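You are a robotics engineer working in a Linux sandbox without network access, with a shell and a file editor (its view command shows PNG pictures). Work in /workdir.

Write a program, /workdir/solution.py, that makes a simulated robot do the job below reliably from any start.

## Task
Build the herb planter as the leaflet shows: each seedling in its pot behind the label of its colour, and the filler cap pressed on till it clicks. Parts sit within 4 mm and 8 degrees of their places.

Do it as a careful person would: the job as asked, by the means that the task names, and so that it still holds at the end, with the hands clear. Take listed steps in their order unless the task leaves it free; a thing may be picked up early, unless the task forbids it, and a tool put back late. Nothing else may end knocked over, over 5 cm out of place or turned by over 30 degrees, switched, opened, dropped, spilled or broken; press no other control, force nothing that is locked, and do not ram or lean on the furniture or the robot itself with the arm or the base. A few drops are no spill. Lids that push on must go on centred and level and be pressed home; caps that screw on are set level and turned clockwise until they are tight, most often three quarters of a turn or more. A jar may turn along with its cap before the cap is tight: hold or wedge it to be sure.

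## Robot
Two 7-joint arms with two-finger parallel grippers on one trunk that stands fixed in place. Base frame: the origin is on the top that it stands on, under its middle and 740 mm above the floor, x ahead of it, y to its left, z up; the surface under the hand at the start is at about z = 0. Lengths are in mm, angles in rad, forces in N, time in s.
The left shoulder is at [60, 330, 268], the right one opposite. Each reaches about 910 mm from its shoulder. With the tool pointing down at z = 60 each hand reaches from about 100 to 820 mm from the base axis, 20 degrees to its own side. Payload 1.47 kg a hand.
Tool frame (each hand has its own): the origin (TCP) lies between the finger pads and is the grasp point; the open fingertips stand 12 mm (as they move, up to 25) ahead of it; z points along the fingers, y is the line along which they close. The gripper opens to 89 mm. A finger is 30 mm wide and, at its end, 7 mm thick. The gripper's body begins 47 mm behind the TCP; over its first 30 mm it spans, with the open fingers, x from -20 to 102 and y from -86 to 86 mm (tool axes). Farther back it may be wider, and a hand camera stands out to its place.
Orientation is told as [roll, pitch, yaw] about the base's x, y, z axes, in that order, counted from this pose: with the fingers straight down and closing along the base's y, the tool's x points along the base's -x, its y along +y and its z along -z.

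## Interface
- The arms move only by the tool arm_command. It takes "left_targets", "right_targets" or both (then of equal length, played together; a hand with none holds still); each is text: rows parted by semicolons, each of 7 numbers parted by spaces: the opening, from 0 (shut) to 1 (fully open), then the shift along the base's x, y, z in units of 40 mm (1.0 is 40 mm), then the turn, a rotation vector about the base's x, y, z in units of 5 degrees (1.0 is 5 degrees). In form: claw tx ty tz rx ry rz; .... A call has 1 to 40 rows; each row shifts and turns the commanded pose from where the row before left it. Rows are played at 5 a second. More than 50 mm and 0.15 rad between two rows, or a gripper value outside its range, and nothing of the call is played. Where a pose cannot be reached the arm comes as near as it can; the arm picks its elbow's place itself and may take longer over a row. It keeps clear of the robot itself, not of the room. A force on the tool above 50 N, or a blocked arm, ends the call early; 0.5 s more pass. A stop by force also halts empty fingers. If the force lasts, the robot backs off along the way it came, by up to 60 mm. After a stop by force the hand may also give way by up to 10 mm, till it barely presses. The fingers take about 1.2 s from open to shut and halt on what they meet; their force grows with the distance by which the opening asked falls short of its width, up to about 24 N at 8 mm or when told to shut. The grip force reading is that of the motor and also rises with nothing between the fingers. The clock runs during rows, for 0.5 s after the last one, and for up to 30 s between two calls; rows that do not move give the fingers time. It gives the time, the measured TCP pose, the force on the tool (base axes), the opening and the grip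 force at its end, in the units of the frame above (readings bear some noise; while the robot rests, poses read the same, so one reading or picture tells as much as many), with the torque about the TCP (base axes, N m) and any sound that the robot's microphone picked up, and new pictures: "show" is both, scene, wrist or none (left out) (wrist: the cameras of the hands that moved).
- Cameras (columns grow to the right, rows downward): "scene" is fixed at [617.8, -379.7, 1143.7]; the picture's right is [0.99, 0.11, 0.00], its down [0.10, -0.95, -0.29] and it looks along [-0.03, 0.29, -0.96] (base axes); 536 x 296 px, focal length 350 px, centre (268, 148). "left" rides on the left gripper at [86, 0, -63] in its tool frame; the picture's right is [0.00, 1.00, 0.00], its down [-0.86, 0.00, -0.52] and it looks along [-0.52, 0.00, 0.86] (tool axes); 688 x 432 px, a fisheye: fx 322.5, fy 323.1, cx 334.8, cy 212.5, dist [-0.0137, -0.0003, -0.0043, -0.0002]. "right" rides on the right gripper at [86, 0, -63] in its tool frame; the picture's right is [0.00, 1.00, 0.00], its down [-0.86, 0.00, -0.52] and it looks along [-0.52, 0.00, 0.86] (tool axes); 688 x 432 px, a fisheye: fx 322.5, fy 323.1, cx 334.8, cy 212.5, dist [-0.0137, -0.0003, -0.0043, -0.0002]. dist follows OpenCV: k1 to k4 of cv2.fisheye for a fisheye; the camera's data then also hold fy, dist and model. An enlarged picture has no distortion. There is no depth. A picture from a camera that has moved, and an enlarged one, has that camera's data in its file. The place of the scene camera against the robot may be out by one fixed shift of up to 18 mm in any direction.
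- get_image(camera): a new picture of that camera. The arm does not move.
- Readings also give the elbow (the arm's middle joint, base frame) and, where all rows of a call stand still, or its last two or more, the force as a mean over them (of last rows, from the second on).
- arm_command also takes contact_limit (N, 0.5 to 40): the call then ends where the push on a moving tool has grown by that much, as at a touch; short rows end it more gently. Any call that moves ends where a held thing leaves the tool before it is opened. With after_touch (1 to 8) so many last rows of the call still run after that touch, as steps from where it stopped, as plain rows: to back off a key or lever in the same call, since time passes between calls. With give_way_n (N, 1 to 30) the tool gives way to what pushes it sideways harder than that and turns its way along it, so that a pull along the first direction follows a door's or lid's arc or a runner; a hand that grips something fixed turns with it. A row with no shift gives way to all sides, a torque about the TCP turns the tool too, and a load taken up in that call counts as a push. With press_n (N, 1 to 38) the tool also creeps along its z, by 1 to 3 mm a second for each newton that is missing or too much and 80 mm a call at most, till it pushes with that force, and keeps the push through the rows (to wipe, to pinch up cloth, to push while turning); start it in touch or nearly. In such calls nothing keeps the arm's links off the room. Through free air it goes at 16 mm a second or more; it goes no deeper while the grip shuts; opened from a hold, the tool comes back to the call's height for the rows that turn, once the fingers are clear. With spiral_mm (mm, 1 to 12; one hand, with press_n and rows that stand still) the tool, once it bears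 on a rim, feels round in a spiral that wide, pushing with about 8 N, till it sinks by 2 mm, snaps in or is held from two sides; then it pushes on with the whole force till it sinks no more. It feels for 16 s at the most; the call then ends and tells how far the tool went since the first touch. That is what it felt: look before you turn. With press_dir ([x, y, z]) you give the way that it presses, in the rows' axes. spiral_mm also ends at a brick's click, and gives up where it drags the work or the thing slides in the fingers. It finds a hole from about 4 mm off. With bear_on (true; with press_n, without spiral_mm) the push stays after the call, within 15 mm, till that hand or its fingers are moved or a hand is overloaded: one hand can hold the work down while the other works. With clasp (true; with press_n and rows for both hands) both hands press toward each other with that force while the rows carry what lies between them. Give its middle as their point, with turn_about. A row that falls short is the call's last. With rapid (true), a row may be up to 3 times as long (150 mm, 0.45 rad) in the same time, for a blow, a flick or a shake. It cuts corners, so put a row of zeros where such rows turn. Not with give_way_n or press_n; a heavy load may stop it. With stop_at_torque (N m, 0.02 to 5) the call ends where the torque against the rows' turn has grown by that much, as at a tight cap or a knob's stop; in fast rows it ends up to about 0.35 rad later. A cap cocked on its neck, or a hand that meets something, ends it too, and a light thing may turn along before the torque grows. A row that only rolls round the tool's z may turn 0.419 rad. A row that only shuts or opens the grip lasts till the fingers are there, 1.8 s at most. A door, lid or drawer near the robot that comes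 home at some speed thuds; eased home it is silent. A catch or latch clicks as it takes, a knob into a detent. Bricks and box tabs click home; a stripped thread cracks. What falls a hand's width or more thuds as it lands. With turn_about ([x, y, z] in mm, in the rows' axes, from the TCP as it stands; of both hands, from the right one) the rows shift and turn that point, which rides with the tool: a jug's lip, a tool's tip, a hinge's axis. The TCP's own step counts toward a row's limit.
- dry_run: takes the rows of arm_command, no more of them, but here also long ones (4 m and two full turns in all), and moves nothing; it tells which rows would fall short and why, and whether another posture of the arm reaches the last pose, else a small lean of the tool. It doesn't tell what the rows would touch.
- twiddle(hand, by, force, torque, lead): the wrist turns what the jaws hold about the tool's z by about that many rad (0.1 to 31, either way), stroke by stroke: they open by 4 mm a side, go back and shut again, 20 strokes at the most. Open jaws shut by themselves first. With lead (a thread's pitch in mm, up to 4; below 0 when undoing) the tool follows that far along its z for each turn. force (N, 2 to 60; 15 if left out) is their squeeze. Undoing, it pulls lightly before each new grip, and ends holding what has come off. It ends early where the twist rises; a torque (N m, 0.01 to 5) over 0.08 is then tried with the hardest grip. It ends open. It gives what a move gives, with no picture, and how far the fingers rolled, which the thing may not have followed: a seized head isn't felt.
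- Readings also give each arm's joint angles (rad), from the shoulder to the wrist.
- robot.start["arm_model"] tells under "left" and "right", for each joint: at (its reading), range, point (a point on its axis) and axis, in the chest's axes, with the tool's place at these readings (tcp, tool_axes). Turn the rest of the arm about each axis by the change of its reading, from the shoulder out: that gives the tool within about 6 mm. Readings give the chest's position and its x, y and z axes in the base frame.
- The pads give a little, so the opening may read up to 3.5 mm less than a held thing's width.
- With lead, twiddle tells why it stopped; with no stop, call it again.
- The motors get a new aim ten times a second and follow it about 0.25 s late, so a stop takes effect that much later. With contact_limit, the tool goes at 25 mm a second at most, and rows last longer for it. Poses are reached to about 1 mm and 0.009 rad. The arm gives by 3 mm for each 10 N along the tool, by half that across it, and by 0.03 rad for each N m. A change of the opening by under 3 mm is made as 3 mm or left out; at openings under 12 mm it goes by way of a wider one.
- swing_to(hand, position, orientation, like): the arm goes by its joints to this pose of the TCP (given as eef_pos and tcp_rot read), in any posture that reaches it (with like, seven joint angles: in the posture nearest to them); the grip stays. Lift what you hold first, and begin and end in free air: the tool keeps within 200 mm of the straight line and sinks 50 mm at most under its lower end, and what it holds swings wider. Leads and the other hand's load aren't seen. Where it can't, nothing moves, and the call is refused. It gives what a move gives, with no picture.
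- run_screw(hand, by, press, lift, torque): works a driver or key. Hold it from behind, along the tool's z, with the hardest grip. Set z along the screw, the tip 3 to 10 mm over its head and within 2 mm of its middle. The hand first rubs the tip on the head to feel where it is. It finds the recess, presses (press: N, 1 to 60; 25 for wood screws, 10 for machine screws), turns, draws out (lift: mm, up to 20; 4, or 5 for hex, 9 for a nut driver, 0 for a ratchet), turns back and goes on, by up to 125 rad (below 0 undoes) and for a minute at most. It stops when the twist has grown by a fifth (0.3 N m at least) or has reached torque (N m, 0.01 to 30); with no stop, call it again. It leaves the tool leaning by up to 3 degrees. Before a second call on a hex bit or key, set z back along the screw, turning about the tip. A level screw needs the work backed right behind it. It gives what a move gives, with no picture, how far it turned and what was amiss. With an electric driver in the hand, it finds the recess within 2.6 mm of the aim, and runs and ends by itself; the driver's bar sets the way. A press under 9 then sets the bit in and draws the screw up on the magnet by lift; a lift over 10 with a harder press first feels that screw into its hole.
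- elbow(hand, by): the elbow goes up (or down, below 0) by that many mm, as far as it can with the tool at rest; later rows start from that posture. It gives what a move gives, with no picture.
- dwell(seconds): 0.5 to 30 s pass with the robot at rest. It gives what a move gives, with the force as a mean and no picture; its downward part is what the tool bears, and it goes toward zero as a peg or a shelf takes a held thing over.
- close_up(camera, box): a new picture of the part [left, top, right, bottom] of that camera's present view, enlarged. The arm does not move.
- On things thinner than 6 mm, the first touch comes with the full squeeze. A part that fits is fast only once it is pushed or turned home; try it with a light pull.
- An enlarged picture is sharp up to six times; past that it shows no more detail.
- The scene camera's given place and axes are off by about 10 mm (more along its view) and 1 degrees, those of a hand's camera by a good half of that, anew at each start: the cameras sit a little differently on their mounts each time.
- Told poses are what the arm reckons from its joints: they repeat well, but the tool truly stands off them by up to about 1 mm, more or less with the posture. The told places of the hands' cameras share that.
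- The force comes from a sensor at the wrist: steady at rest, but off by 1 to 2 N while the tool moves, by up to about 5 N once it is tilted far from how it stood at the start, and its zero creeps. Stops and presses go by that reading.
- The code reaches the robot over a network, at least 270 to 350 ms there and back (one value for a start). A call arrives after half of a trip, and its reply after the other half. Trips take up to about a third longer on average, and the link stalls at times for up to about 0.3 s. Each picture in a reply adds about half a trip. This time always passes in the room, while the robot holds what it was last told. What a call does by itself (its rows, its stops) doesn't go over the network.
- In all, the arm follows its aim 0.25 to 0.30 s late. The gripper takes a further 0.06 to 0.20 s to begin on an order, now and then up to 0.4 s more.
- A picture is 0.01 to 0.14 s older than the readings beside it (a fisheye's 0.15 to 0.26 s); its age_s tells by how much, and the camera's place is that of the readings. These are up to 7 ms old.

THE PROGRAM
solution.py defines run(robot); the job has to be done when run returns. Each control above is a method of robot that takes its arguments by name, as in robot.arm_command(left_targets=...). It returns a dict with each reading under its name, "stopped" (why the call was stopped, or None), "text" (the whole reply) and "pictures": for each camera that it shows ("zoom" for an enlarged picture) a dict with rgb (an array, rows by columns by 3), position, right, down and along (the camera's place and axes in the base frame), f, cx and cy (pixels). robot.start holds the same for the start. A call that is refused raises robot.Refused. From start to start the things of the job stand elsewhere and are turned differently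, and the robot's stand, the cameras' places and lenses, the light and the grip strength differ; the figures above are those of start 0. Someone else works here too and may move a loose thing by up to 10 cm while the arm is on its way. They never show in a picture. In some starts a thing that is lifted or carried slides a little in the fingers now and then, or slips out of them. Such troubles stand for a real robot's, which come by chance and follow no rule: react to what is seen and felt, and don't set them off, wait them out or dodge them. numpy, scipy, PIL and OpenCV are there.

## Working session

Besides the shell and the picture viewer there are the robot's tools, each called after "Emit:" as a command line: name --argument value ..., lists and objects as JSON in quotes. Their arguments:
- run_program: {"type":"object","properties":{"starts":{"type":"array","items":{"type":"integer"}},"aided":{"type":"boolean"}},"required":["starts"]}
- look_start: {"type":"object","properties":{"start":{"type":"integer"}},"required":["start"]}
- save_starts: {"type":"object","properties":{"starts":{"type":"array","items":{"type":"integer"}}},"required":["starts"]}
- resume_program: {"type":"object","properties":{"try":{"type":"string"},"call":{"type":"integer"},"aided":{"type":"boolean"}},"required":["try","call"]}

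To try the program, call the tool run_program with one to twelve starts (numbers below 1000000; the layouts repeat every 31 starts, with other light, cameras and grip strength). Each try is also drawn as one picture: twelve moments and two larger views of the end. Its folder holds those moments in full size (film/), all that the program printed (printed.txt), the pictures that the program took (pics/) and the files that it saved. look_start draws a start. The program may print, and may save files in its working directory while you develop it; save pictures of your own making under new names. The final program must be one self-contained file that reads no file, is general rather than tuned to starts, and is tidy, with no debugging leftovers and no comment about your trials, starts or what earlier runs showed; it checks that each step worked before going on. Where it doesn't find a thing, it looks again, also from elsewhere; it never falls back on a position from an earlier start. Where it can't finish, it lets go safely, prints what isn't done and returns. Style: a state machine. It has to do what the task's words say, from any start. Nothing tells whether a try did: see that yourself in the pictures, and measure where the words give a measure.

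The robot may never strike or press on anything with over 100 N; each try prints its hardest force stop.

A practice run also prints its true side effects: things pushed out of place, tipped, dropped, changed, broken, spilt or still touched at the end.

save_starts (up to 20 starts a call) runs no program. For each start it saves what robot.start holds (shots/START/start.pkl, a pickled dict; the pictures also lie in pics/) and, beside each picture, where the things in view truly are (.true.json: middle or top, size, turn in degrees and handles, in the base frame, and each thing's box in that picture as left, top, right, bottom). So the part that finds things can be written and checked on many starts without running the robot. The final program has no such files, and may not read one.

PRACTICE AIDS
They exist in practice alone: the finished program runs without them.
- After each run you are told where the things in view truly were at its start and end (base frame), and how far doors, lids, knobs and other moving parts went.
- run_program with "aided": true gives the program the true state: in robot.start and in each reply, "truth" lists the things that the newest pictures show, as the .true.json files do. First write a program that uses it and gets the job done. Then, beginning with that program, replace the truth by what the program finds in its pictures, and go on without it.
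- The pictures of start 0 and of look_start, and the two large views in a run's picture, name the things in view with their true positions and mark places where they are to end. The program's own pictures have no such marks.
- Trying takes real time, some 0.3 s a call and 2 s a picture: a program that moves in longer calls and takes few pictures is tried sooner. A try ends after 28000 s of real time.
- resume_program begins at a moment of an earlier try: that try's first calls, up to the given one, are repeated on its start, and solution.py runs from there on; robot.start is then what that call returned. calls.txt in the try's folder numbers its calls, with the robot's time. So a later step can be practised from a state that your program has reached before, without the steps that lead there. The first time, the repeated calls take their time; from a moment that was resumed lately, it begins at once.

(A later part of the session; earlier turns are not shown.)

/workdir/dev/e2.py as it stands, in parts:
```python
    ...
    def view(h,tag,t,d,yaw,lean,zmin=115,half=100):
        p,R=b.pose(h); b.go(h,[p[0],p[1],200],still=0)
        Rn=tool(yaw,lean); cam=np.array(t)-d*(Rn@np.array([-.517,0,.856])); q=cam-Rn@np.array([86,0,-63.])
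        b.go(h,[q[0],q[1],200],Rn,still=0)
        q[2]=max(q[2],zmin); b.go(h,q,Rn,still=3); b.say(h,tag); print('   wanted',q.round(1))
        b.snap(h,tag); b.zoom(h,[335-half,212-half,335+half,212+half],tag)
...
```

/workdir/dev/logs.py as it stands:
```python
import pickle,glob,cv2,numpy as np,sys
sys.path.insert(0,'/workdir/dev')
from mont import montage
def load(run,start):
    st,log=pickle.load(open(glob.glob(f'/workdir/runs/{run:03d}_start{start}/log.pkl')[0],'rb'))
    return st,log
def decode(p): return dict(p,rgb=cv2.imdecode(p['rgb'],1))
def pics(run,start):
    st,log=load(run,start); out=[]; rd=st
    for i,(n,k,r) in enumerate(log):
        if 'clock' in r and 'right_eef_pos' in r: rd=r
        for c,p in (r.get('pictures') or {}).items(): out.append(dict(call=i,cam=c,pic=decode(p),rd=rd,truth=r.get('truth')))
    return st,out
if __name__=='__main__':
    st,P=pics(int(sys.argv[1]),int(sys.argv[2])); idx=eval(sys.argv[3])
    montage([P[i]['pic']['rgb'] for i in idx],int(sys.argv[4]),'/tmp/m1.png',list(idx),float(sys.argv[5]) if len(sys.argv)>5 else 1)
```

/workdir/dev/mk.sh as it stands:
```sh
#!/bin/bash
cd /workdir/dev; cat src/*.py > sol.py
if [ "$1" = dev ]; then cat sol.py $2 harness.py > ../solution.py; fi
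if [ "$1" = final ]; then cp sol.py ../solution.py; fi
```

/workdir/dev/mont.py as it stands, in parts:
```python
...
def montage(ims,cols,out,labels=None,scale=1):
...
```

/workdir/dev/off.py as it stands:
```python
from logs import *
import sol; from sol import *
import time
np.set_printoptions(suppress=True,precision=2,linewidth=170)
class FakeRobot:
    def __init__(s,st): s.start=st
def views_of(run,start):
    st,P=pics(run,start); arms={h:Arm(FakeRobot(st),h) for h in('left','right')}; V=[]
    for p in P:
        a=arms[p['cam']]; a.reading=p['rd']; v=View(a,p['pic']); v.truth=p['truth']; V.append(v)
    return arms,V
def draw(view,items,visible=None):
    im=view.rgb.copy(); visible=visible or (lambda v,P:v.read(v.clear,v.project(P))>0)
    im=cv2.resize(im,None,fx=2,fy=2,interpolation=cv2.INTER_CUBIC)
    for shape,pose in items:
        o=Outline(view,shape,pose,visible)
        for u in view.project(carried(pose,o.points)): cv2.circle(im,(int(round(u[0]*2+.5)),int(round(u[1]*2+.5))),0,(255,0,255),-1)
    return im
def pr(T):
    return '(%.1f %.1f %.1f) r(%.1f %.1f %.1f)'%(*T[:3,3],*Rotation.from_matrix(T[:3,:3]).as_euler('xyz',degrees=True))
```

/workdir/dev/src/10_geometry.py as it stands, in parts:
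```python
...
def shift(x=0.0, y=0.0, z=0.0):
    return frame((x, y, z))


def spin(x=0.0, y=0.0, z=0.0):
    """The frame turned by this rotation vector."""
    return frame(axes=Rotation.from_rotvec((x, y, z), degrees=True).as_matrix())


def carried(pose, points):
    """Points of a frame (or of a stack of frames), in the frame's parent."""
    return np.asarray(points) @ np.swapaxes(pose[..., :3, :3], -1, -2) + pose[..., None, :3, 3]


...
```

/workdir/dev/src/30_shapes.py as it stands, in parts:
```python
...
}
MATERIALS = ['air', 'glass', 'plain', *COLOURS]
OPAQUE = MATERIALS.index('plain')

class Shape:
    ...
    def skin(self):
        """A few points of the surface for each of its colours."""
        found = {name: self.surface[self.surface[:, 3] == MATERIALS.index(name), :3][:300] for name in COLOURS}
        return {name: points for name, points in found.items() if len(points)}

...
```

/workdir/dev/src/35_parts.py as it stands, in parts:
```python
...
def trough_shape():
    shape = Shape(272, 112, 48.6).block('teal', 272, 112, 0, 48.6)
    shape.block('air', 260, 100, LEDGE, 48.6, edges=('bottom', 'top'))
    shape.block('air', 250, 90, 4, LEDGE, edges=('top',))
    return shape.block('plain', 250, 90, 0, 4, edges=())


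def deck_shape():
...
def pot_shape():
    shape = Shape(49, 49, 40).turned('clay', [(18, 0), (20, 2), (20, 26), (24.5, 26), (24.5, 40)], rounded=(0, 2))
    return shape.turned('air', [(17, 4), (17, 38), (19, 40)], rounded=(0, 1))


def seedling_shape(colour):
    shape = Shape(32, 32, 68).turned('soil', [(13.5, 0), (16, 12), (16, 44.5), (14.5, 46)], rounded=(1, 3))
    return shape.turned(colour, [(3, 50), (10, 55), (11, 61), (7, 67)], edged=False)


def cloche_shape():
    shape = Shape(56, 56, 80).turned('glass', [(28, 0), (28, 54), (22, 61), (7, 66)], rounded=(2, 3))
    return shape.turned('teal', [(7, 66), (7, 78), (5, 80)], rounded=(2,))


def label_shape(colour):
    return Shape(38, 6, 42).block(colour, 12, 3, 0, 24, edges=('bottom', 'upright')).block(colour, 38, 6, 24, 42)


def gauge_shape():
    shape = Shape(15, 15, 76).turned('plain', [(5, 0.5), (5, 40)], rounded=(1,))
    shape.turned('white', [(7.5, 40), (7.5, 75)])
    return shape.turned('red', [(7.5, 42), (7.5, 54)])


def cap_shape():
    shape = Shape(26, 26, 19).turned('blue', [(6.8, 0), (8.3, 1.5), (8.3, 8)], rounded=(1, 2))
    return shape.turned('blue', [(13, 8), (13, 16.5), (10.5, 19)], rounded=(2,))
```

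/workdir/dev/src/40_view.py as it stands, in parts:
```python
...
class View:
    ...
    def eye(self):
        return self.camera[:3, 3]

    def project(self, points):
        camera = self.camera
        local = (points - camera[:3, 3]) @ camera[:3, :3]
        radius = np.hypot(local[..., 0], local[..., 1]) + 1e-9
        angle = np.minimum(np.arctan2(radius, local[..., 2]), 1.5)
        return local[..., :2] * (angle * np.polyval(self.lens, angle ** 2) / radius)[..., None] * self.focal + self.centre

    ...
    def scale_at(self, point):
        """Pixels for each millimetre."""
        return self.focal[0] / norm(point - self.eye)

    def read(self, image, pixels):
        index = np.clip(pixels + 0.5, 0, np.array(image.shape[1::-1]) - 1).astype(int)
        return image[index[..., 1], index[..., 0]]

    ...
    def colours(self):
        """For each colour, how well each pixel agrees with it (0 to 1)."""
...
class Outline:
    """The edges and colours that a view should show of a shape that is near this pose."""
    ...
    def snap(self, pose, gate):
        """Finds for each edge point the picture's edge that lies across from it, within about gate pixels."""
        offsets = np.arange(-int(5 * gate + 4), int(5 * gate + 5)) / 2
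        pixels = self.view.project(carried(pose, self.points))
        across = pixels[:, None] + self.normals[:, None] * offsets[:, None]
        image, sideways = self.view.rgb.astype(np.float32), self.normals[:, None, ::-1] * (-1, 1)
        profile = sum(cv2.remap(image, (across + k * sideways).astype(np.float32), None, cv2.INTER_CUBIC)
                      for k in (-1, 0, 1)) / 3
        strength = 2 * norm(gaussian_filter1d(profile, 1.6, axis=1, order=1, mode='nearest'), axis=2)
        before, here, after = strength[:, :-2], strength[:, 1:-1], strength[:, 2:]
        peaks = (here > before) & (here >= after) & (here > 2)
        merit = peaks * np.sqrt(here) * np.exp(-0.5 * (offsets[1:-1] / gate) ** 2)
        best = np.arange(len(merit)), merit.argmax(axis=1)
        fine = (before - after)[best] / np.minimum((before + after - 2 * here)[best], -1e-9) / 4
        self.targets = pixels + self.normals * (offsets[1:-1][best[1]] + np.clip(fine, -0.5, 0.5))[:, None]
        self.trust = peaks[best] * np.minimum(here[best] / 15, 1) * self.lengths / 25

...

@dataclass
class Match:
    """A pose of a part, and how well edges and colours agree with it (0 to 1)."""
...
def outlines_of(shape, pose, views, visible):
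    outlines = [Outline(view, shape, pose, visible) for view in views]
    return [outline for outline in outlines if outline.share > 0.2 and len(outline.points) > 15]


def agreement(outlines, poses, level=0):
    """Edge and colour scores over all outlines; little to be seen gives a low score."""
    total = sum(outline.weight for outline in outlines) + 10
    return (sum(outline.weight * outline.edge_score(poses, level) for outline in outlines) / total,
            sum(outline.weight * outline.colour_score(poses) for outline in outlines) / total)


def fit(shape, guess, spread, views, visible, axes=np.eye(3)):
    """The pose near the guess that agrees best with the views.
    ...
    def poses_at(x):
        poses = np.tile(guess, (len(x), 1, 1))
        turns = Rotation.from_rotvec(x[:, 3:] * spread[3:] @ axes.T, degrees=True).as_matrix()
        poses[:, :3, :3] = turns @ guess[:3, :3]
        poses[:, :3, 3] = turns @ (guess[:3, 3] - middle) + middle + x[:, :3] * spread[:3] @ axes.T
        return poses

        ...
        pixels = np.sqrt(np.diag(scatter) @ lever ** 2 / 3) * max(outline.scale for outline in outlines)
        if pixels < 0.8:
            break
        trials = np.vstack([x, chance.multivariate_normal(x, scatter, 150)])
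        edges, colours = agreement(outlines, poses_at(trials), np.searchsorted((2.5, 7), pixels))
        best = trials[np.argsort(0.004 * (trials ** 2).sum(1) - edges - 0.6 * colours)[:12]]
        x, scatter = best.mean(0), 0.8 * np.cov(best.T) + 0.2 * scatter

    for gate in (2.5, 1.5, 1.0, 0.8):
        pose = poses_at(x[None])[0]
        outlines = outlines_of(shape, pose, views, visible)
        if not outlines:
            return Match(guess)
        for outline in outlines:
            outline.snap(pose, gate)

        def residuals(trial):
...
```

View /tmp/m1.png

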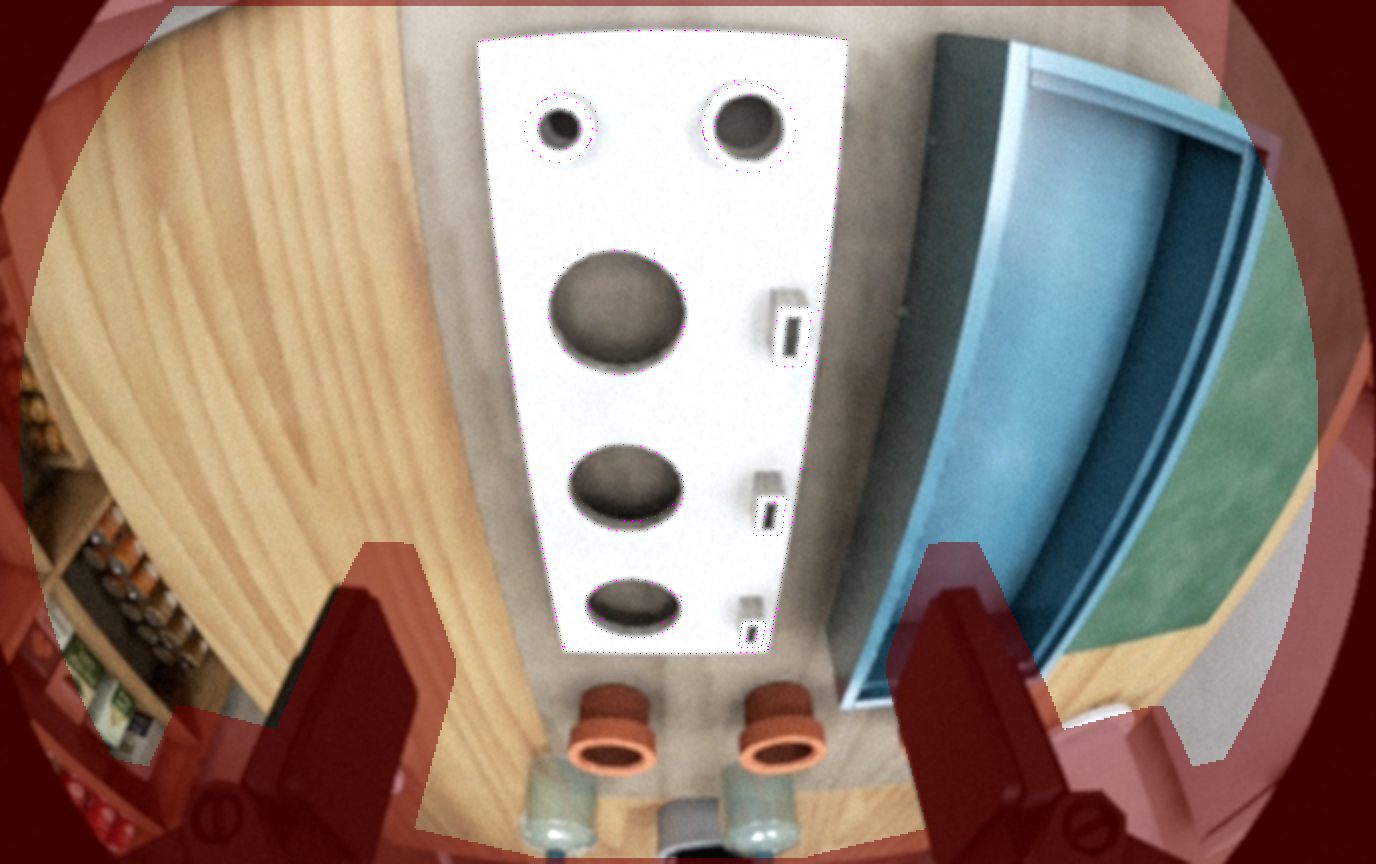

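```bash
cd /workdir/dev; python3 - <<'E'
import re
p='src/40_view.py'; s=open(p).read()
a=s.index("        self.targets = pixels + self.normals * (offsets"); b=s.index("@dataclass\nclass Match")
s=s[:a]+'''        offset = offsets[1:-1][best[1]] + np.clip(fine, -0.5, 0.5)
        self.targets = pixels + self.normals * offset[:, None]
        trust = peaks[best] * np.minimum(here[best] / 15, 1) * self.lengths / 25 / (1 + (offset / gate) ** 2)
        self.trust = np.sqrt(trust) / max(0.4, 0.15 * self.scale)

    def misses(self, pose):
        """How far the edge points lie from the edges found for them, weighted by trust."""
        return ((self.view.project(carried(pose, self.points)) - self.targets) * self.normals).sum(1) * self.trust


'''+s[b:]
a=s.index("    for gate in (2.5, 1.5, 1.0, 0.8):")
s=s[:a]+'''    for attempt, gate in enumerate((2.5, 2.0, 1.5, 1.2, 1.0, 0.8, 0.8)):
        pose = poses_at(x[None])[0]
        if attempt % 3 == 0:
            outlines = outlines_of(shape, pose, views, visible)
            if not outlines:
                return Match(guess)
        for outline in outlines:
            outline.snap(pose, gate)
        x = improve(lambda y: np.concatenate([y] + [o.misses(poses_at(y[None])[0]) for o in outlines]), x)
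    pose = poses_at(x[None])[0]
    return Match(pose, *agreement(outlines, pose))


def improve(residuals, x):
    """One Gauss-Newton step."""
    here = residuals(x)
    slopes = np.array([residuals(x + 1e-4 * unit) - here for unit in np.eye(len(x))]).T / 1e-4
    return x - np.linalg.lstsq(slopes, here, rcond=None)[0]


def calibrate(arm, shape, views, poses, visible):
    """Finds how the camera truly sits on its mount from views of one part, with the pose that each of them gave."""
    outlines = [Outline(view, shape, pose, visible) for view, pose in zip(views, poses)]
    for outline, pose in zip(outlines, poses):
        outline.snap(pose, 1.0)
    mount_error, x = arm.mount_error, np.zeros(12)

    def apply(y):
        arm.mount_error = mount_error @ shift(*y[:3]) @ spin(*y[3:6])
        return poses[-1] @ shift(*y[6:9]) @ spin(*y[9:])

    def residuals(y):
        pose = apply(y)
        return np.concatenate([y[:3] / 6, y[3:6]] + [outline.misses(pose) for outline in outlines])

    for gate in (None, None, 1.5, 1.0, 0.8):
        for outline in outlines if gate else ():
            outline.snap(apply(x), gate)
        x = improve(residuals, x)
    pose = apply(x)
    return Match(pose, *agreement(outlines, pose))

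'''
open(p,'w').write(s)
E
sed -i '/^from scipy.optimize import least_squares/d' src/10_geometry.py; ./mk.sh
cat >> off.py <<'E'
SETS=[(7,0),(7,14),(8,2),(8,5),(8,7),(8,8),(8,10),(8,16)]
vis=lambda v,P:v.read(v.clear,v.project(P))>0
def fresh(v):
    for k in('clear','beyond_load','colours','edge_maps'): v.__dict__.pop(k,None)
def calibrated(run,start,D=[None]):
    D[0]=D[0] or deck_shape()
    arms,V=views_of(run,start); C=V[-5:]
    ps=[fit(D[0],shift(430,41,24),(6,6,6,1,1,2),[v],vis).pose for v in C]
    m=calibrate(arms['right'],D[0],C,ps,vis)
    for v in V: fresh(v)
    return arms,V,m
def truths(V):
    T={}
    for v in V:
        for t in v.truth: T[(t['name'],tuple(t['centre']))]=t
    return list(T.values())
E
cat > t1.py <<'E'
from off import *
D=deck_shape()
SH={'pot':pot_shape(),'cloche':cloche_shape(),'gauge':gauge_shape(),'cap':cap_shape(),'trough':trough_shape()}
for n,c in(('basil','green'),('perilla','purple'),('marjoram','yellow')):
    SH[n+' seedling']=seedling_shape(c); SH[n+' label']=label_shape(c)
stats={}
for r,s in SETS:
    arms,V,m=calibrated(r,s); print(s,pr(m.pose),round(m.edges,2),'mount',pr(arms['right'].mount_error))
    px=np.vstack([v.read(v.rgb,v.project(carried(m.pose,Outline(v,D,m.pose,vis).skin['white']))) for v in V[-5:]]).astype(float)
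    print('    deck',np.median(px,0),'mid-tones',np.median(px[(px.max(1)<240)&(px.max(1)>110)],0),((px.max(1)<240)&(px.max(1)>110)).sum())
    for t in truths(V):
        k=[k for k in SH if k in t['name']]
        if not k or t['tilt']: continue
        sh=SH[k[0]]; P=shift(*t['centre'][:2],t['foot_top_z'][0])@spin(z=t['yaw'])
        for v in V[:6]:
            o=Outline(v,sh,P,vis)
            if o.share<.9 or o.scale<.8: continue
            for c,pts in o.skin.items():
                rgb=v.read(cv2.GaussianBlur(v.rgb,(0,0),.7),v.project(carried(P,pts)))
                stats.setdefault((k[0],c),[]).append((s,cv2.cvtColor(rgb[None].astype(np.float32)/255,cv2.COLOR_RGB2HSV)[0],v.read(v.colours[c],v.project(carried(P,pts))).mean()))
    for c,(x,y,z) in dict(mat=(430,-360,0),wood=(330,230,0),board=(290,100,10)).items():
        for v in V[:6]:
            pts=np.random.rand(200,3)*(60,30,0)+(x-30,y-15,z)
            if vis(v,pts).mean()>.9 and v.scale_at(pts[0])>.6: stats.setdefault(('bg',c),[]).append((s,cv2.cvtColor(v.read(v.rgb,v.project(pts))[None].astype(np.float32)/255,cv2.COLOR_RGB2HSV)[0],0))
for k,L in stats.items():
    med=np.array([np.median(np.c_[(h[:,0]+(30 if k[1] in('red','clay','soil') else 0))%360-(30 if k[1] in('red','clay','soil') else 0),h[:,1:]],0) for s,h,_ in L]); sc=np.array([l[2] for l in L])
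    print(k,len(L),'H',np.percentile(med[:,0],[0,10,50,90,100]).round(),'S',np.percentile(med[:,1],[0,10,50,90,100]),'V',np.percentile(med[:,2],[0,50,100]),'score',np.percentile(sc,[0,10,50]))
E
python3 t1.py
```

```text
0 (429.3 41.0 22.1) r(0.1 0.0 0.2) 0.71 mount (-1.1 -1.7 -3.6) r(-0.6 0.1 0.1)
    deck [240.5 231.  220. ] mid-tones [227. 216. 205.] 343
14 (430.6 40.4 21.1) r(-0.2 -0.3 1.5) 0.69 mount (-4.6 -0.7 10.2) r(-0.2 0.8 -1.1)
    deck [207. 202. 192.] mid-tones [207. 203. 192.] 707
2 (430.7 39.2 22.0) r(-0.3 -0.1 0.2) 0.66 mount (3.2 -1.9 6.0) r(0.3 0.1 -0.1)
    deck [234. 238. 241.] mid-tones [217. 219. 221.] 335
5 (429.4 41.6 21.9) r(0.0 0.2 0.2) 0.7 mount (-3.5 3.6 3.2) r(-0.0 -0.3 -0.1)
    deck [218. 218. 213.] mid-tones [216. 216. 211.] 657
7 (429.8 40.8 21.3) r(0.0 0.1 -0.6) 0.67 mount (3.7 0.9 -6.2) r(-0.2 -0.2 1.1)
    deck [253. 242. 232.] mid-tones [221.  206.  194.5] 150
8 (429.4 41.6 22.2) r(0.1 -0.0 0.1) 0.69 mount (-3.2 0.7 -5.5) r(0.4 -0.2 -0.5)
    deck [251. 240. 231.] mid-tones [221. 208. 196.] 179
10 (430.0 41.7 21.7) r(0.1 -0.1 -0.0) 0.7 mount (1.3 -8.1 -0.3) r(-0.8 -0.1 -0.5)
    deck [205. 202. 198.] mid-tones [206. 203. 198.] 739
16 (429.0 40.4 21.8) r(0.0 -0.1 0.5) 0.68 mount (-4.5 -3.8 2.1) r(0.5 -0.6 -0.5)
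    deck [223. 216. 208.] mid-tones [219. 211. 205.] 604
('pot', 'clay') 51 H [15. 16. 17. 18. 19.] S [0.55 0.62 0.67 0.7  0.75] V [0.37 0.46 0.65] score [0.58 0.68 0.79]
('basil seedling', 'green') 18 H [ 72.  90. 100. 107. 110.] S [0.3  0.33 0.48 0.53 0.54] V [0.53 0.63 0.86] score [0.33 0.37 0.79]
('basil seedling', 'soil') 18 H [23. 24. 26. 29. 31.] S [0.25 0.33 0.44 0.6  0.66] V [0.13 0.22 0.38] score [0.45 0.62 0.7 ]
('basil label', 'green') 10 H [74. 75. 80. 90. 91.] S [0.25 0.29 0.34 0.36 0.37] V [0.45 0.49 0.73] score [0.02 0.06 0.2 ]
('cloche', 'teal') 27 H [ 63. 159. 174. 193. 198.] S [0.15 0.17 0.23 0.31 0.38] V [0.32 0.47 0.62] score [0.15 0.25 0.4 ]
('perilla seedling', 'purple') 18 H [291. 299. 309. 313. 318.] S [0.3  0.34 0.44 0.48 0.49] V [0.45 0.52 0.73] score [0.4  0.52 0.75]
('perilla seedling', 'soil') 18 H [22. 23. 25. 26. 27.] S [0.28 0.36 0.43 0.48 0.5 ] V [0.16 0.21 0.27] score [0.67 0.68 0.79]
('perilla label', 'purple') 16 H [ 29. 310. 316. 327. 331.] S [0.23 0.25 0.29 0.39 0.42] V [0.33 0.45 0.58] score [0.12 0.16 0.28]
('marjoram seedling', 'yellow') 16 H [43. 43. 49. 54. 55.] S [0.2  0.27 0.46 0.53 0.55] V [0.68 0.78 0.96] score [0.22 0.28 0.61]
('marjoram seedling', 'soil') 16 H [22. 23. 26. 27. 28.] S [0.34 0.41 0.48 0.6  0.62] V [0.14 0.21 0.31] score [0.63 0.66 0.76]
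('marjoram label', 'yellow') 15 H [41. 43. 48. 54. 56.] S [0.17 0.25 0.35 0.5  0.59] V [0.58 0.79 0.98] score [0.02 0.02 0.36]
('gauge', 'red') 10 H [ 7. 10. 12. 14. 14.] S [0.32 0.35 0.43 0.53 0.61] V [0.6  0.65 0.8 ] score [0.29 0.31 0.38]
('gauge', 'white') 10 H [29. 30. 33. 40. 42.] S [0.06 0.1  0.17 0.2  0.21] V [0.67 0.75 0.89] score [0.34 0.38 0.53]
('cap', 'blue') 10 H [213. 213. 215. 218. 218.] S [0.2  0.25 0.28 0.34 0.35] V [0.71 0.81 0.94] score [0.17 0.18 0.25]
('bg', 'mat') 16 H [105. 106. 123. 189. 193.] S [0.19 0.2  0.23 0.31 0.36] V [0.38 0.5  0.6 ] score [0. 0. 0.]
('bg', 'wood') 19 H [34. 34. 37. 39. 39.] S [0.31 0.34 0.39 0.43 0.45] V [0.74 0.82 1.  ] score [0. 0. 0.]
('bg', 'board') 36 H [29. 31. 34. 38. 41.] S [0.1  0.15 0.24 0.27 0.3 ] V [0.6  0.7  0.91] score [0. 0. 0.]
('trough', 'teal') 4 H [180. 182. 189. 199. 203.] S [0.16 0.17 0.29 0.39 0.4 ] V [0.29 0.44 0.62] score [0.37 0.4  0.5 ]
```

```bash
cd /workdir/dev; python3 - <<'E'
p='off.py'; s=open(p).read()
a=s.index("def calibrated"); b=s.index("def truths")
s=s[:a]+'''def calibrated(run,start,D=[None],n=11):
    D[0]=D[0] or deck_shape()
    arms,V=views_of(run,start); C=V[:n]
    ms=[fit(D[0],shift(430,41,24),(6,6,6,1,1,2),[v],vis) for v in C]
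    ok=[m.good and Outline(v,D[0],m.pose,vis).share>.5 for v,m in zip(C,ms)]
    C=[v for v,o in zip(C,ok) if o]
    m=calibrate(arms['right'],D[0],C,[m.pose for m,o in zip(ms,ok) if o],vis)
    px=np.vstack([v.read(v.rgb,v.project(carried(m.pose,Outline(v,D[0],m.pose,vis).skin['white']))) for v in C]).astype(float)
    px=px[(px.max(1)<245)&(px.min(1)>150)]; w=np.median(px/px.mean(1,keepdims=True),0); arms['right'].white_balance=1/w
    for v in V: fresh(v)
    m.used=C
    return arms,V,m
'''+s[b:]
open(p,'w').write(s)
p='t1.py'; s=open(p).read()
a=s.index("    px=np.vstack"); b=s.index("    for t in truths")
s=s[:a]+"""    print('    n',len(m.used),arms['right'].white_balance,'per view',[ (fit(D,m.pose,(2,2,2,.5,.5,1),[v],vis).pose[:3,3]-m.pose[:3,3]).round(1).tolist() for v in m.used[-5:]])
"""+s[b:]
s=s.replace("rgb[None].astype(np.float32)/255","(rgb[None]*v.arm.white_balance).astype(np.float32)/255").replace("v.read(v.rgb,v.project(pts))[None].astype","(v.read(v.rgb,v.project(pts))[None]*v.arm.white_balance).astype").replace("mat=(430,-360,0)","mat=(520,-370,0)")
open(p,'w').write(s)
E
sed -i 's|np.concatenate(\[y\[:3\] / 6, y\[3:6\]\]|np.concatenate([y[:3] / 4, y[3:6] / 0.5]|' src/40_view.py; ./mk.sh; python3 t1.py
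```

```text
0 (429.2 41.0 22.2) r(0.1 0.1 -0.0) 0.69 mount (-1.0 -1.8 -3.7) r(-0.6 0.1 0.3)
    n 9 [0.95 1.   1.05] per view [[0.0, 0.0, -0.0], [0.1, 0.0, 0.2], [0.0, -0.1, -0.1], [-0.2, -0.0, 0.2], [0.1, -0.3, -0.2]]
14 (430.6 40.3 21.0) r(-0.1 -0.2 0.1) 0.67 mount (-1.6 -1.3 10.3) r(-0.3 0.0 0.1)
    n 9 [0.97 0.99 1.04] per view [[-0.3, 0.1, -0.4], [0.5, 0.3, 1.0], [-0.1, -0.2, -0.2], [-0.4, 0.3, -0.6], [0.3, 0.0, 0.2]]
2 (430.8 39.2 21.9) r(-0.2 0.0 -0.0) 0.67 mount (3.8 -2.5 6.1) r(0.2 -0.0 0.1)
    n 8 [1.01 1.   0.99] per view [[-0.2, 0.3, -0.3], [0.1, 0.0, 0.5], [-0.1, 0.1, -0.3], [-0.1, 0.0, -0.2], [0.0, -0.2, -0.2]]
5 (429.4 41.5 21.9) r(0.1 0.2 -0.1) 0.7 mount (-2.9 3.5 3.1) r(-0.1 -0.5 0.1)
    n 8 [0.99 0.99 1.02] per view [[0.3, 0.1, -0.1], [-0.1, -0.0, 0.3], [-0.0, -0.1, 0.1], [-0.1, 0.0, 0.4], [-0.0, 0.0, -0.1]]
7 (429.7 40.9 21.3) r(0.1 0.2 -0.0) 0.65 mount (2.1 -0.0 -6.2) r(-0.4 0.2 0.6)
    n 8 [0.94 1.   1.06] per view [[0.3, 0.3, -0.4], [-0.0, -0.2, 0.5], [-0.1, 0.3, -0.0], [0.1, -0.3, 0.1], [-0.1, 0.0, -0.2]]
8 (429.4 41.6 22.1) r(0.1 0.0 -0.0) 0.68 mount (-3.0 0.4 -5.4) r(0.3 -0.2 -0.4)
    n 8 [0.96 1.   1.04] per view [[-0.2, 0.1, -0.2], [0.0, 0.1, 0.0], [-0.0, -0.1, -0.3], [-0.0, 0.2, 0.4], [0.1, -0.5, -0.4]]
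10 (430.0 41.7 21.7) r(0.2 -0.0 -0.0) 0.69 mount (1.5 -8.4 -0.3) r(-0.9 -0.2 -0.5)
    n 8 [0.98 1.   1.02] per view [[0.2, -0.1, 0.2], [0.1, 0.1, 0.4], [-0.2, -0.2, -0.3], [-0.0, 0.1, 0.4], [-0.1, -0.2, -0.3]]
16 (429.0 40.4 21.7) r(0.0 -0.0 0.1) 0.67 mount (-3.4 -4.2 2.4) r(0.5 -0.8 -0.1)
    n 8 [0.97 1.   1.03] per view [[-0.1, 0.1, -0.3], [0.1, 0.2, 0.4], [-0.3, -0.1, -0.4], [-0.2, 0.3, 0.6], [0.4, -0.4, -0.4]]
('pot', 'clay') 51 H [15. 16. 17. 17. 18.] S [0.55 0.58 0.64 0.69 0.71] V [0.36 0.44 0.62] score [0.57 0.64 0.76]
('basil seedling', 'green') 18 H [ 93. 100. 104. 108. 109.] S [0.29 0.33 0.47 0.51 0.52] V [0.54 0.64 0.81] score [0.33 0.36 0.85]
('basil seedling', 'soil') 18 H [23. 24. 26. 28. 29.] S [0.27 0.29 0.42 0.57 0.58] V [0.13 0.2  0.38] score [0.43 0.61 0.79]
('basil label', 'green') 10 H [80. 80. 87. 93. 96.] S [0.26 0.27 0.32 0.34 0.34] V [0.45 0.49 0.73] score [0.   0.07 0.24]
('cloche', 'teal') 27 H [168. 169. 186. 193. 196.] S [0.17 0.19 0.24 0.31 0.34] V [0.37 0.45 0.59] score [0.22 0.32 0.48]
('perilla seedling', 'purple') 18 H [293. 295. 301. 308. 309.] S [0.33 0.33 0.43 0.46 0.46] V [0.44 0.5  0.77] score [0.56 0.56 0.87]
('perilla seedling', 'soil') 18 H [23. 24. 24. 26. 28.] S [0.29 0.31 0.42 0.51 0.61] V [0.13 0.19 0.26] score [0.68 0.72 0.82]
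('perilla label', 'purple') 16 H [ 34. 306. 317. 322. 328.] S [0.23 0.24 0.28 0.36 0.41] V [0.31 0.44 0.55] score [0.12 0.14 0.32]
('marjoram seedling', 'yellow') 16 H [46. 48. 52. 54. 57.] S [0.21 0.27 0.43 0.5  0.51] V [0.67 0.78 0.9 ] score [0.2  0.32 0.61]
('marjoram seedling', 'soil') 16 H [22. 24. 26. 27. 28.] S [0.35 0.37 0.44 0.55 0.63] V [0.12 0.2  0.3 ] score [0.67 0.72 0.82]
('marjoram label', 'yellow') 15 H [45. 45. 51. 63. 68.] S [0.17 0.2  0.29 0.48 0.57] V [0.57 0.77 0.96] score [0.   0.01 0.26]
('gauge', 'red') 10 H [ 8.  9. 10. 12. 13.] S [0.22 0.28 0.4  0.56 0.6 ] V [0.57 0.64 0.76] score [0.16 0.28 0.37]
('gauge', 'white') 10 H [28. 33. 36. 38. 44.] S [0.08 0.08 0.1  0.14 0.15] V [0.66 0.74 0.86] score [0.63 0.69 0.86]
('cap', 'blue') 10 H [213. 215. 217. 217. 217.] S [0.29 0.3  0.33 0.36 0.41] V [0.72 0.82 0.93] score [0.2  0.29 0.37]
('bg', 'mat') 12 H [114. 116. 132. 143. 144.] S [0.19 0.19 0.2  0.22 0.23] V [0.49 0.54 0.66] score [0. 0. 0.]
('bg', 'wood') 22 H [36. 36. 37. 38. 50.] S [0.26 0.32 0.36 0.39 0.41] V [0.72 0.79 0.94] score [0. 0. 0.]
('bg', 'board') 32 H [32. 33. 35. 38. 40.] S [0.11 0.14 0.18 0.21 0.26] V [0.59 0.69 0.85] score [0. 0. 0.]
('trough', 'teal') 4 H [193. 194. 195. 200. 202.] S [0.15 0.16 0.31 0.45 0.46] V [0.31 0.45 0.62] score [0.42 0.43 0.52]
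```

```bash
cd /workdir/dev; cat > t2.py <<'E'
from off import *
PAL=dict(clay=(230,110,40),red=(255,0,0),yellow=(255,255,0),green=(0,255,0),teal=(0,220,220),blue=(0,60,255),purple=(220,0,255),soil=(70,40,20),white=(255,255,255),mat=(30,100,60))
def classes(v):
    im=np.full(v.rgb.shape,128,np.uint8)
    for c in ['mat','white','soil','clay','teal','blue','red','yellow','green','purple']: im[v.colours[c]>.5]=PAL[c]
    return im
if __name__=='__main__':
  ims=[]
  for r,s in [(8,2),(8,7),(8,10)]:
    arms,V,m=calibrated(r,s)
    for k,box in((1,(170,480,40,330)),(4,(100,410,130,420))):
        v=V[k]; a,b,c,d=box; ims+= [v.rgb[c:d,a:b],classes(v)[c:d,a:b]]
  montage(ims,4,'/tmp/m1.png',scale=1.3)
E
python3 - <<'E'
p='src/30_shapes.py'; s=open(p).read()
a=s.index("    'clay':"); b=s.index("}\nMATERIALS")
s=s[:a]+"""    'clay': ((2, 25), (0.40, 1), (0.12, 1)),
    'red': ((-18, 14), (0.25, 1), (0.15, 1)),
    'yellow': ((45, 75), (0.16, 1), (0.25, 1)),
    'green': ((78, 128), (0.25, 1), (0.10, 1)),
    'teal': ((172, 207), (0.14, 1), (0.08, 1)),
    'blue': ((206, 245), (0.20, 1), (0.12, 1)),
    'purple': ((265, 338), (0.14, 1), (0.08, 1)),
    'soil': ((-180, 180), (0, 1), (0, 0.40)),
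    'white': ((-180, 180), (0, 0.13), (0.5, 1)),
    'mat': ((100, 170), (0.10, 0.55), (0.15, 0.9)),
"""+s[b:]
open(p,'w').write(s)
E
./mk.sh; python3 t2.py
```

```text
(no output)
```

View /tmp/m1.png

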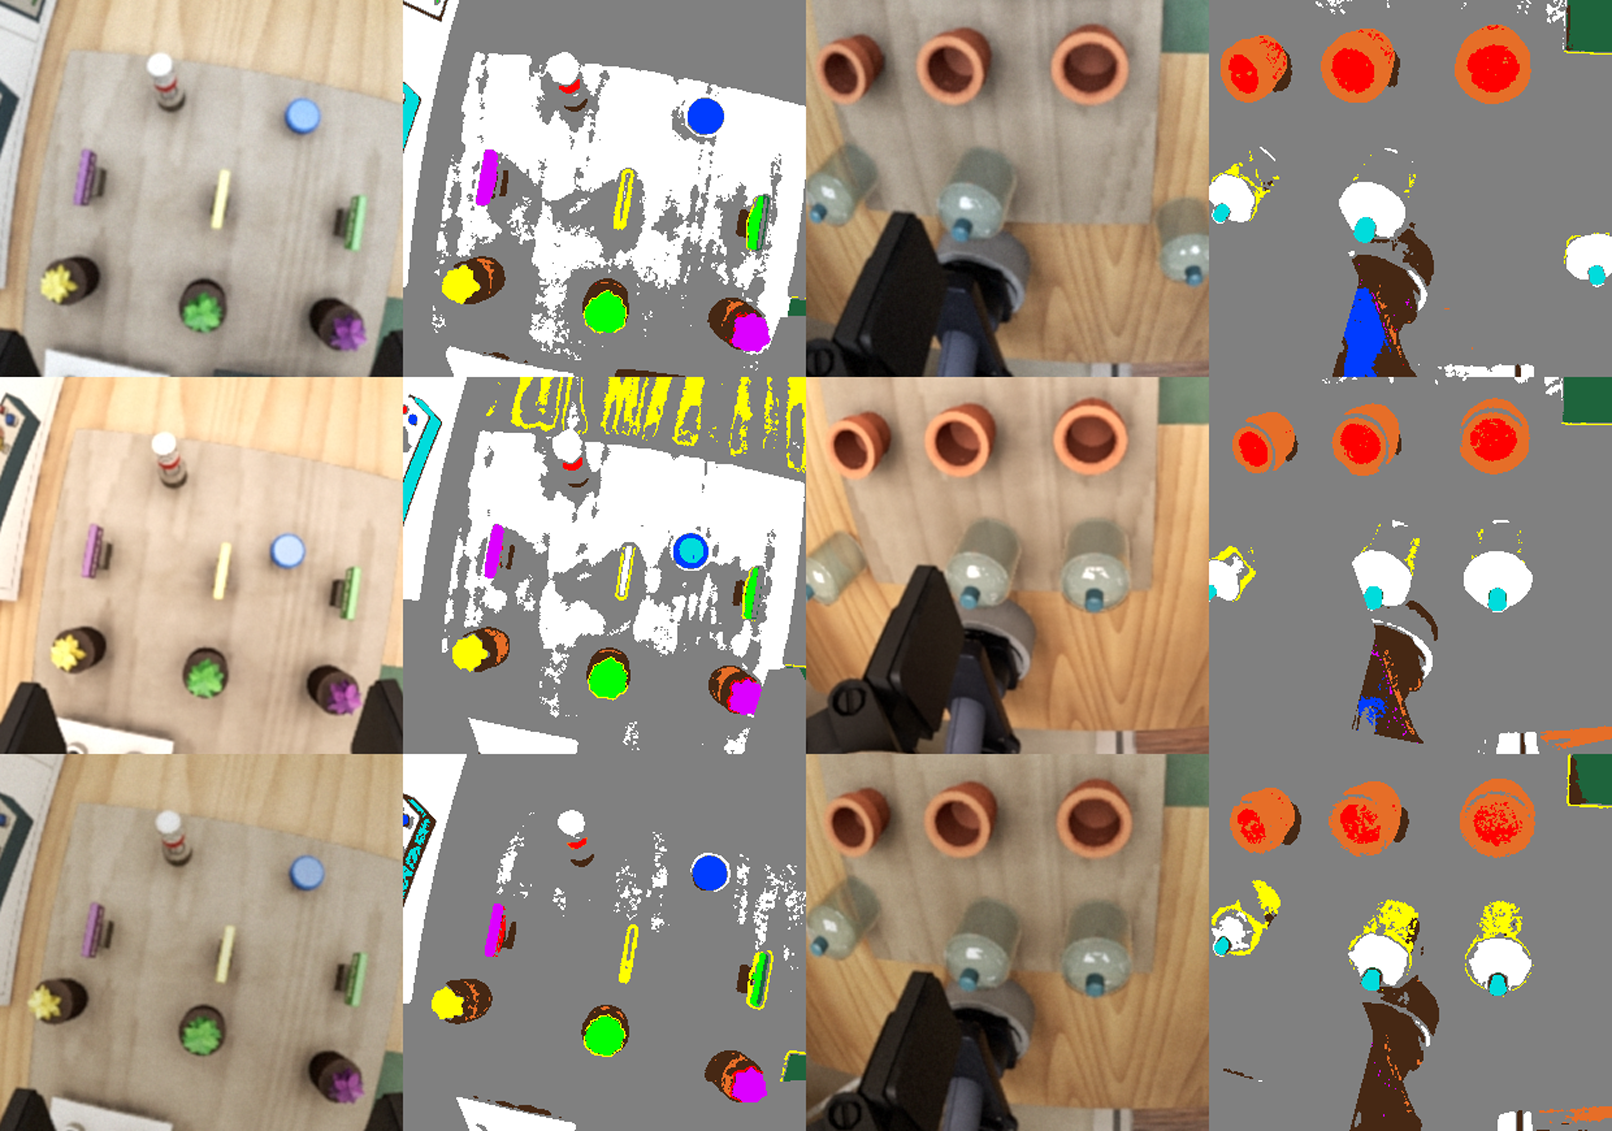

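```bash
cd /workdir/dev; cat > t3.py <<'E'
from off import *
ims=[]
X,Y=np.meshgrid(np.arange(-100,950,3.),np.arange(440,-560,-3.)); G=np.dstack([X,Y,0*X])
for r,s in [(8,2),(8,7),(7,14)]:
    arms,V,m=calibrated(r,s)
    n=0;w=0;mt=0;rgb=0
    for v in V:
        u=v.project(G); wt=v.read(v.clear,u)*(np.clip((v.eye[2]/norm(G-v.eye,axis=2)-.4),0,1))
        n=n+wt; w=w+wt*v.read(v.colours['white'],u); mt=mt+wt*v.read(v.colours['mat'],u); rgb=rgb+wt[...,None]*v.read(v.rgb,u)
    n=n+1e-6
    ims+=[(rgb/n[...,None]).astype(np.uint8),(w/n*255).astype(np.uint8),(mt/n*255).astype(np.uint8)]
montage(ims,3,'/tmp/m1.png',scale=1.1)
E
python3 t3.py
```

```text
(no output)
```

View /tmp/m1.png

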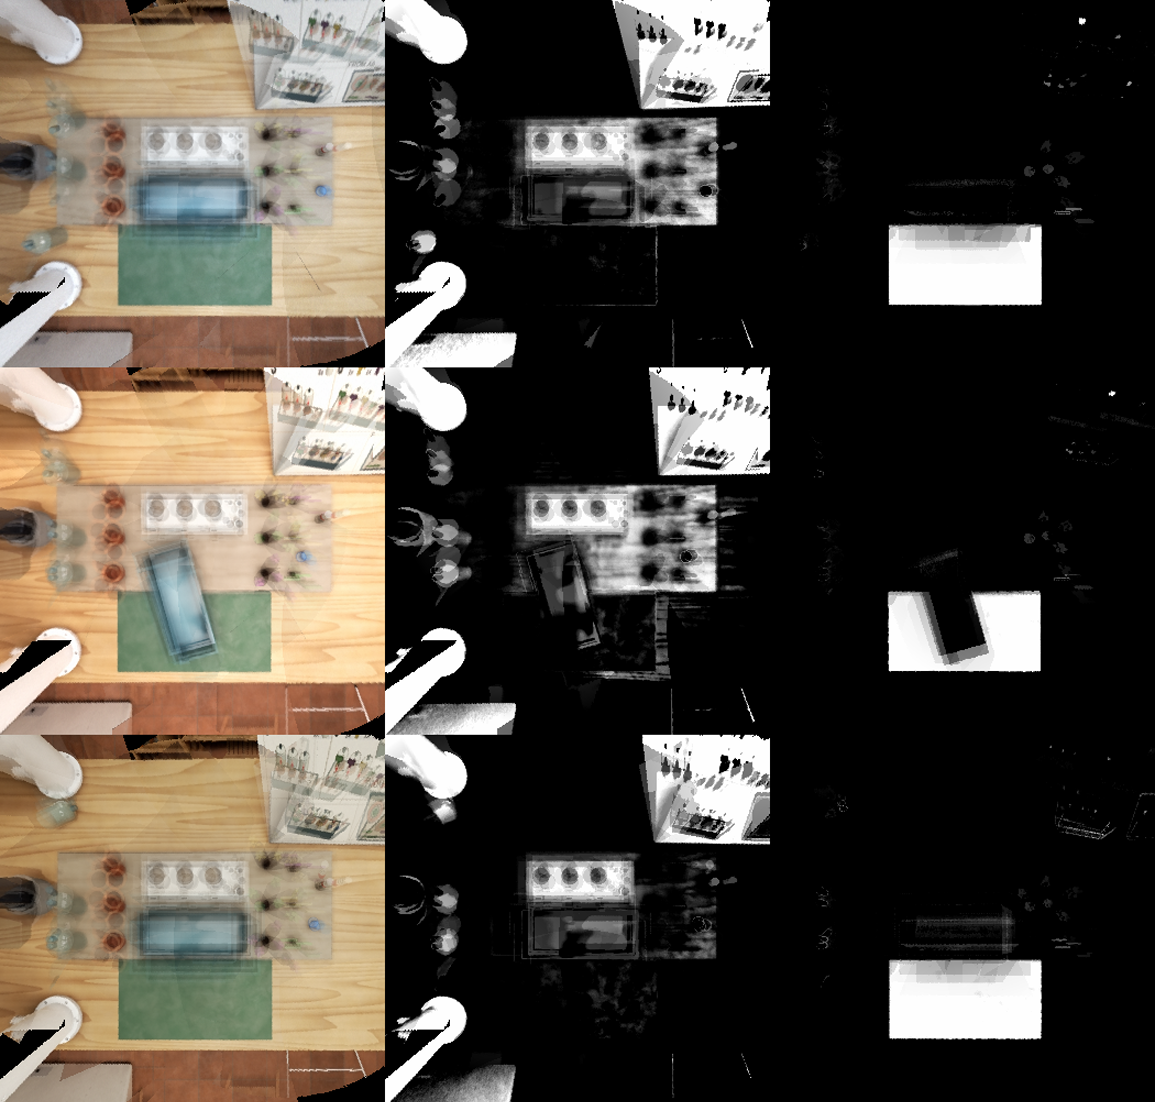

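```bash
cd /workdir/dev; cat > t3.py <<'E'
from off import *
ims=[]
X,Y=np.meshgrid(np.arange(-100,950,4.),np.arange(440,-560,-4.)); G=np.dstack([X,Y,0*X])
for r,s in SETS:
    arms,V,m=calibrated(r,s)
    n=0;w=0;L=[]
    for v in V:
        u=v.project(G); wt=v.read(v.clear,u)*(np.clip((v.eye[2]/norm(G-v.eye,axis=2)-.4),0,1))
        b=cv2.GaussianBlur(v.rgb,(0,0),1.5)*v.arm.white_balance
        sat=(b[...,0]-b[...,2])/b.max(2).clip(1)
        n=n+wt; w=w+wt*v.read(sat,u)
    n=n+1e-6; S=w/n
    print(s,'board',np.percentile(S[(X>600)&(X<790)&(Y>-160)&(Y<110)],[1,10,50]),'leaflet',np.percentile(S[(X>650)&(X<900)&(Y>170)&(Y<400)],[10,50,75,90]))
    ims+=[np.clip(S*1000,0,255).astype(np.uint8)]
montage(ims,4,'/tmp/m1.png',scale=1.1)
E
python3 t3.py
```

```text
0 board [-0.22  0.11  0.14] leaflet [-0.03  0.02  0.05  0.12]
14 board [-0.14  0.14  0.19] leaflet [0.02 0.05 0.1  0.15]
2 board [-0.15  0.09  0.14] leaflet [-0.02  0.01  0.05  0.12]
5 board [-0.19  0.12  0.16] leaflet [0.01 0.03 0.09 0.16]
7 board [-0.13  0.09  0.14] leaflet [-0.11 -0.02  0.04  0.12]
8 board [-0.14  0.15  0.19] leaflet [0.02 0.06 0.11 0.18]
10 board [-0.1   0.15  0.19] leaflet [0.02 0.05 0.11 0.18]
16 board [-0.16  0.14  0.18] leaflet [0.01 0.04 0.09 0.16]
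```

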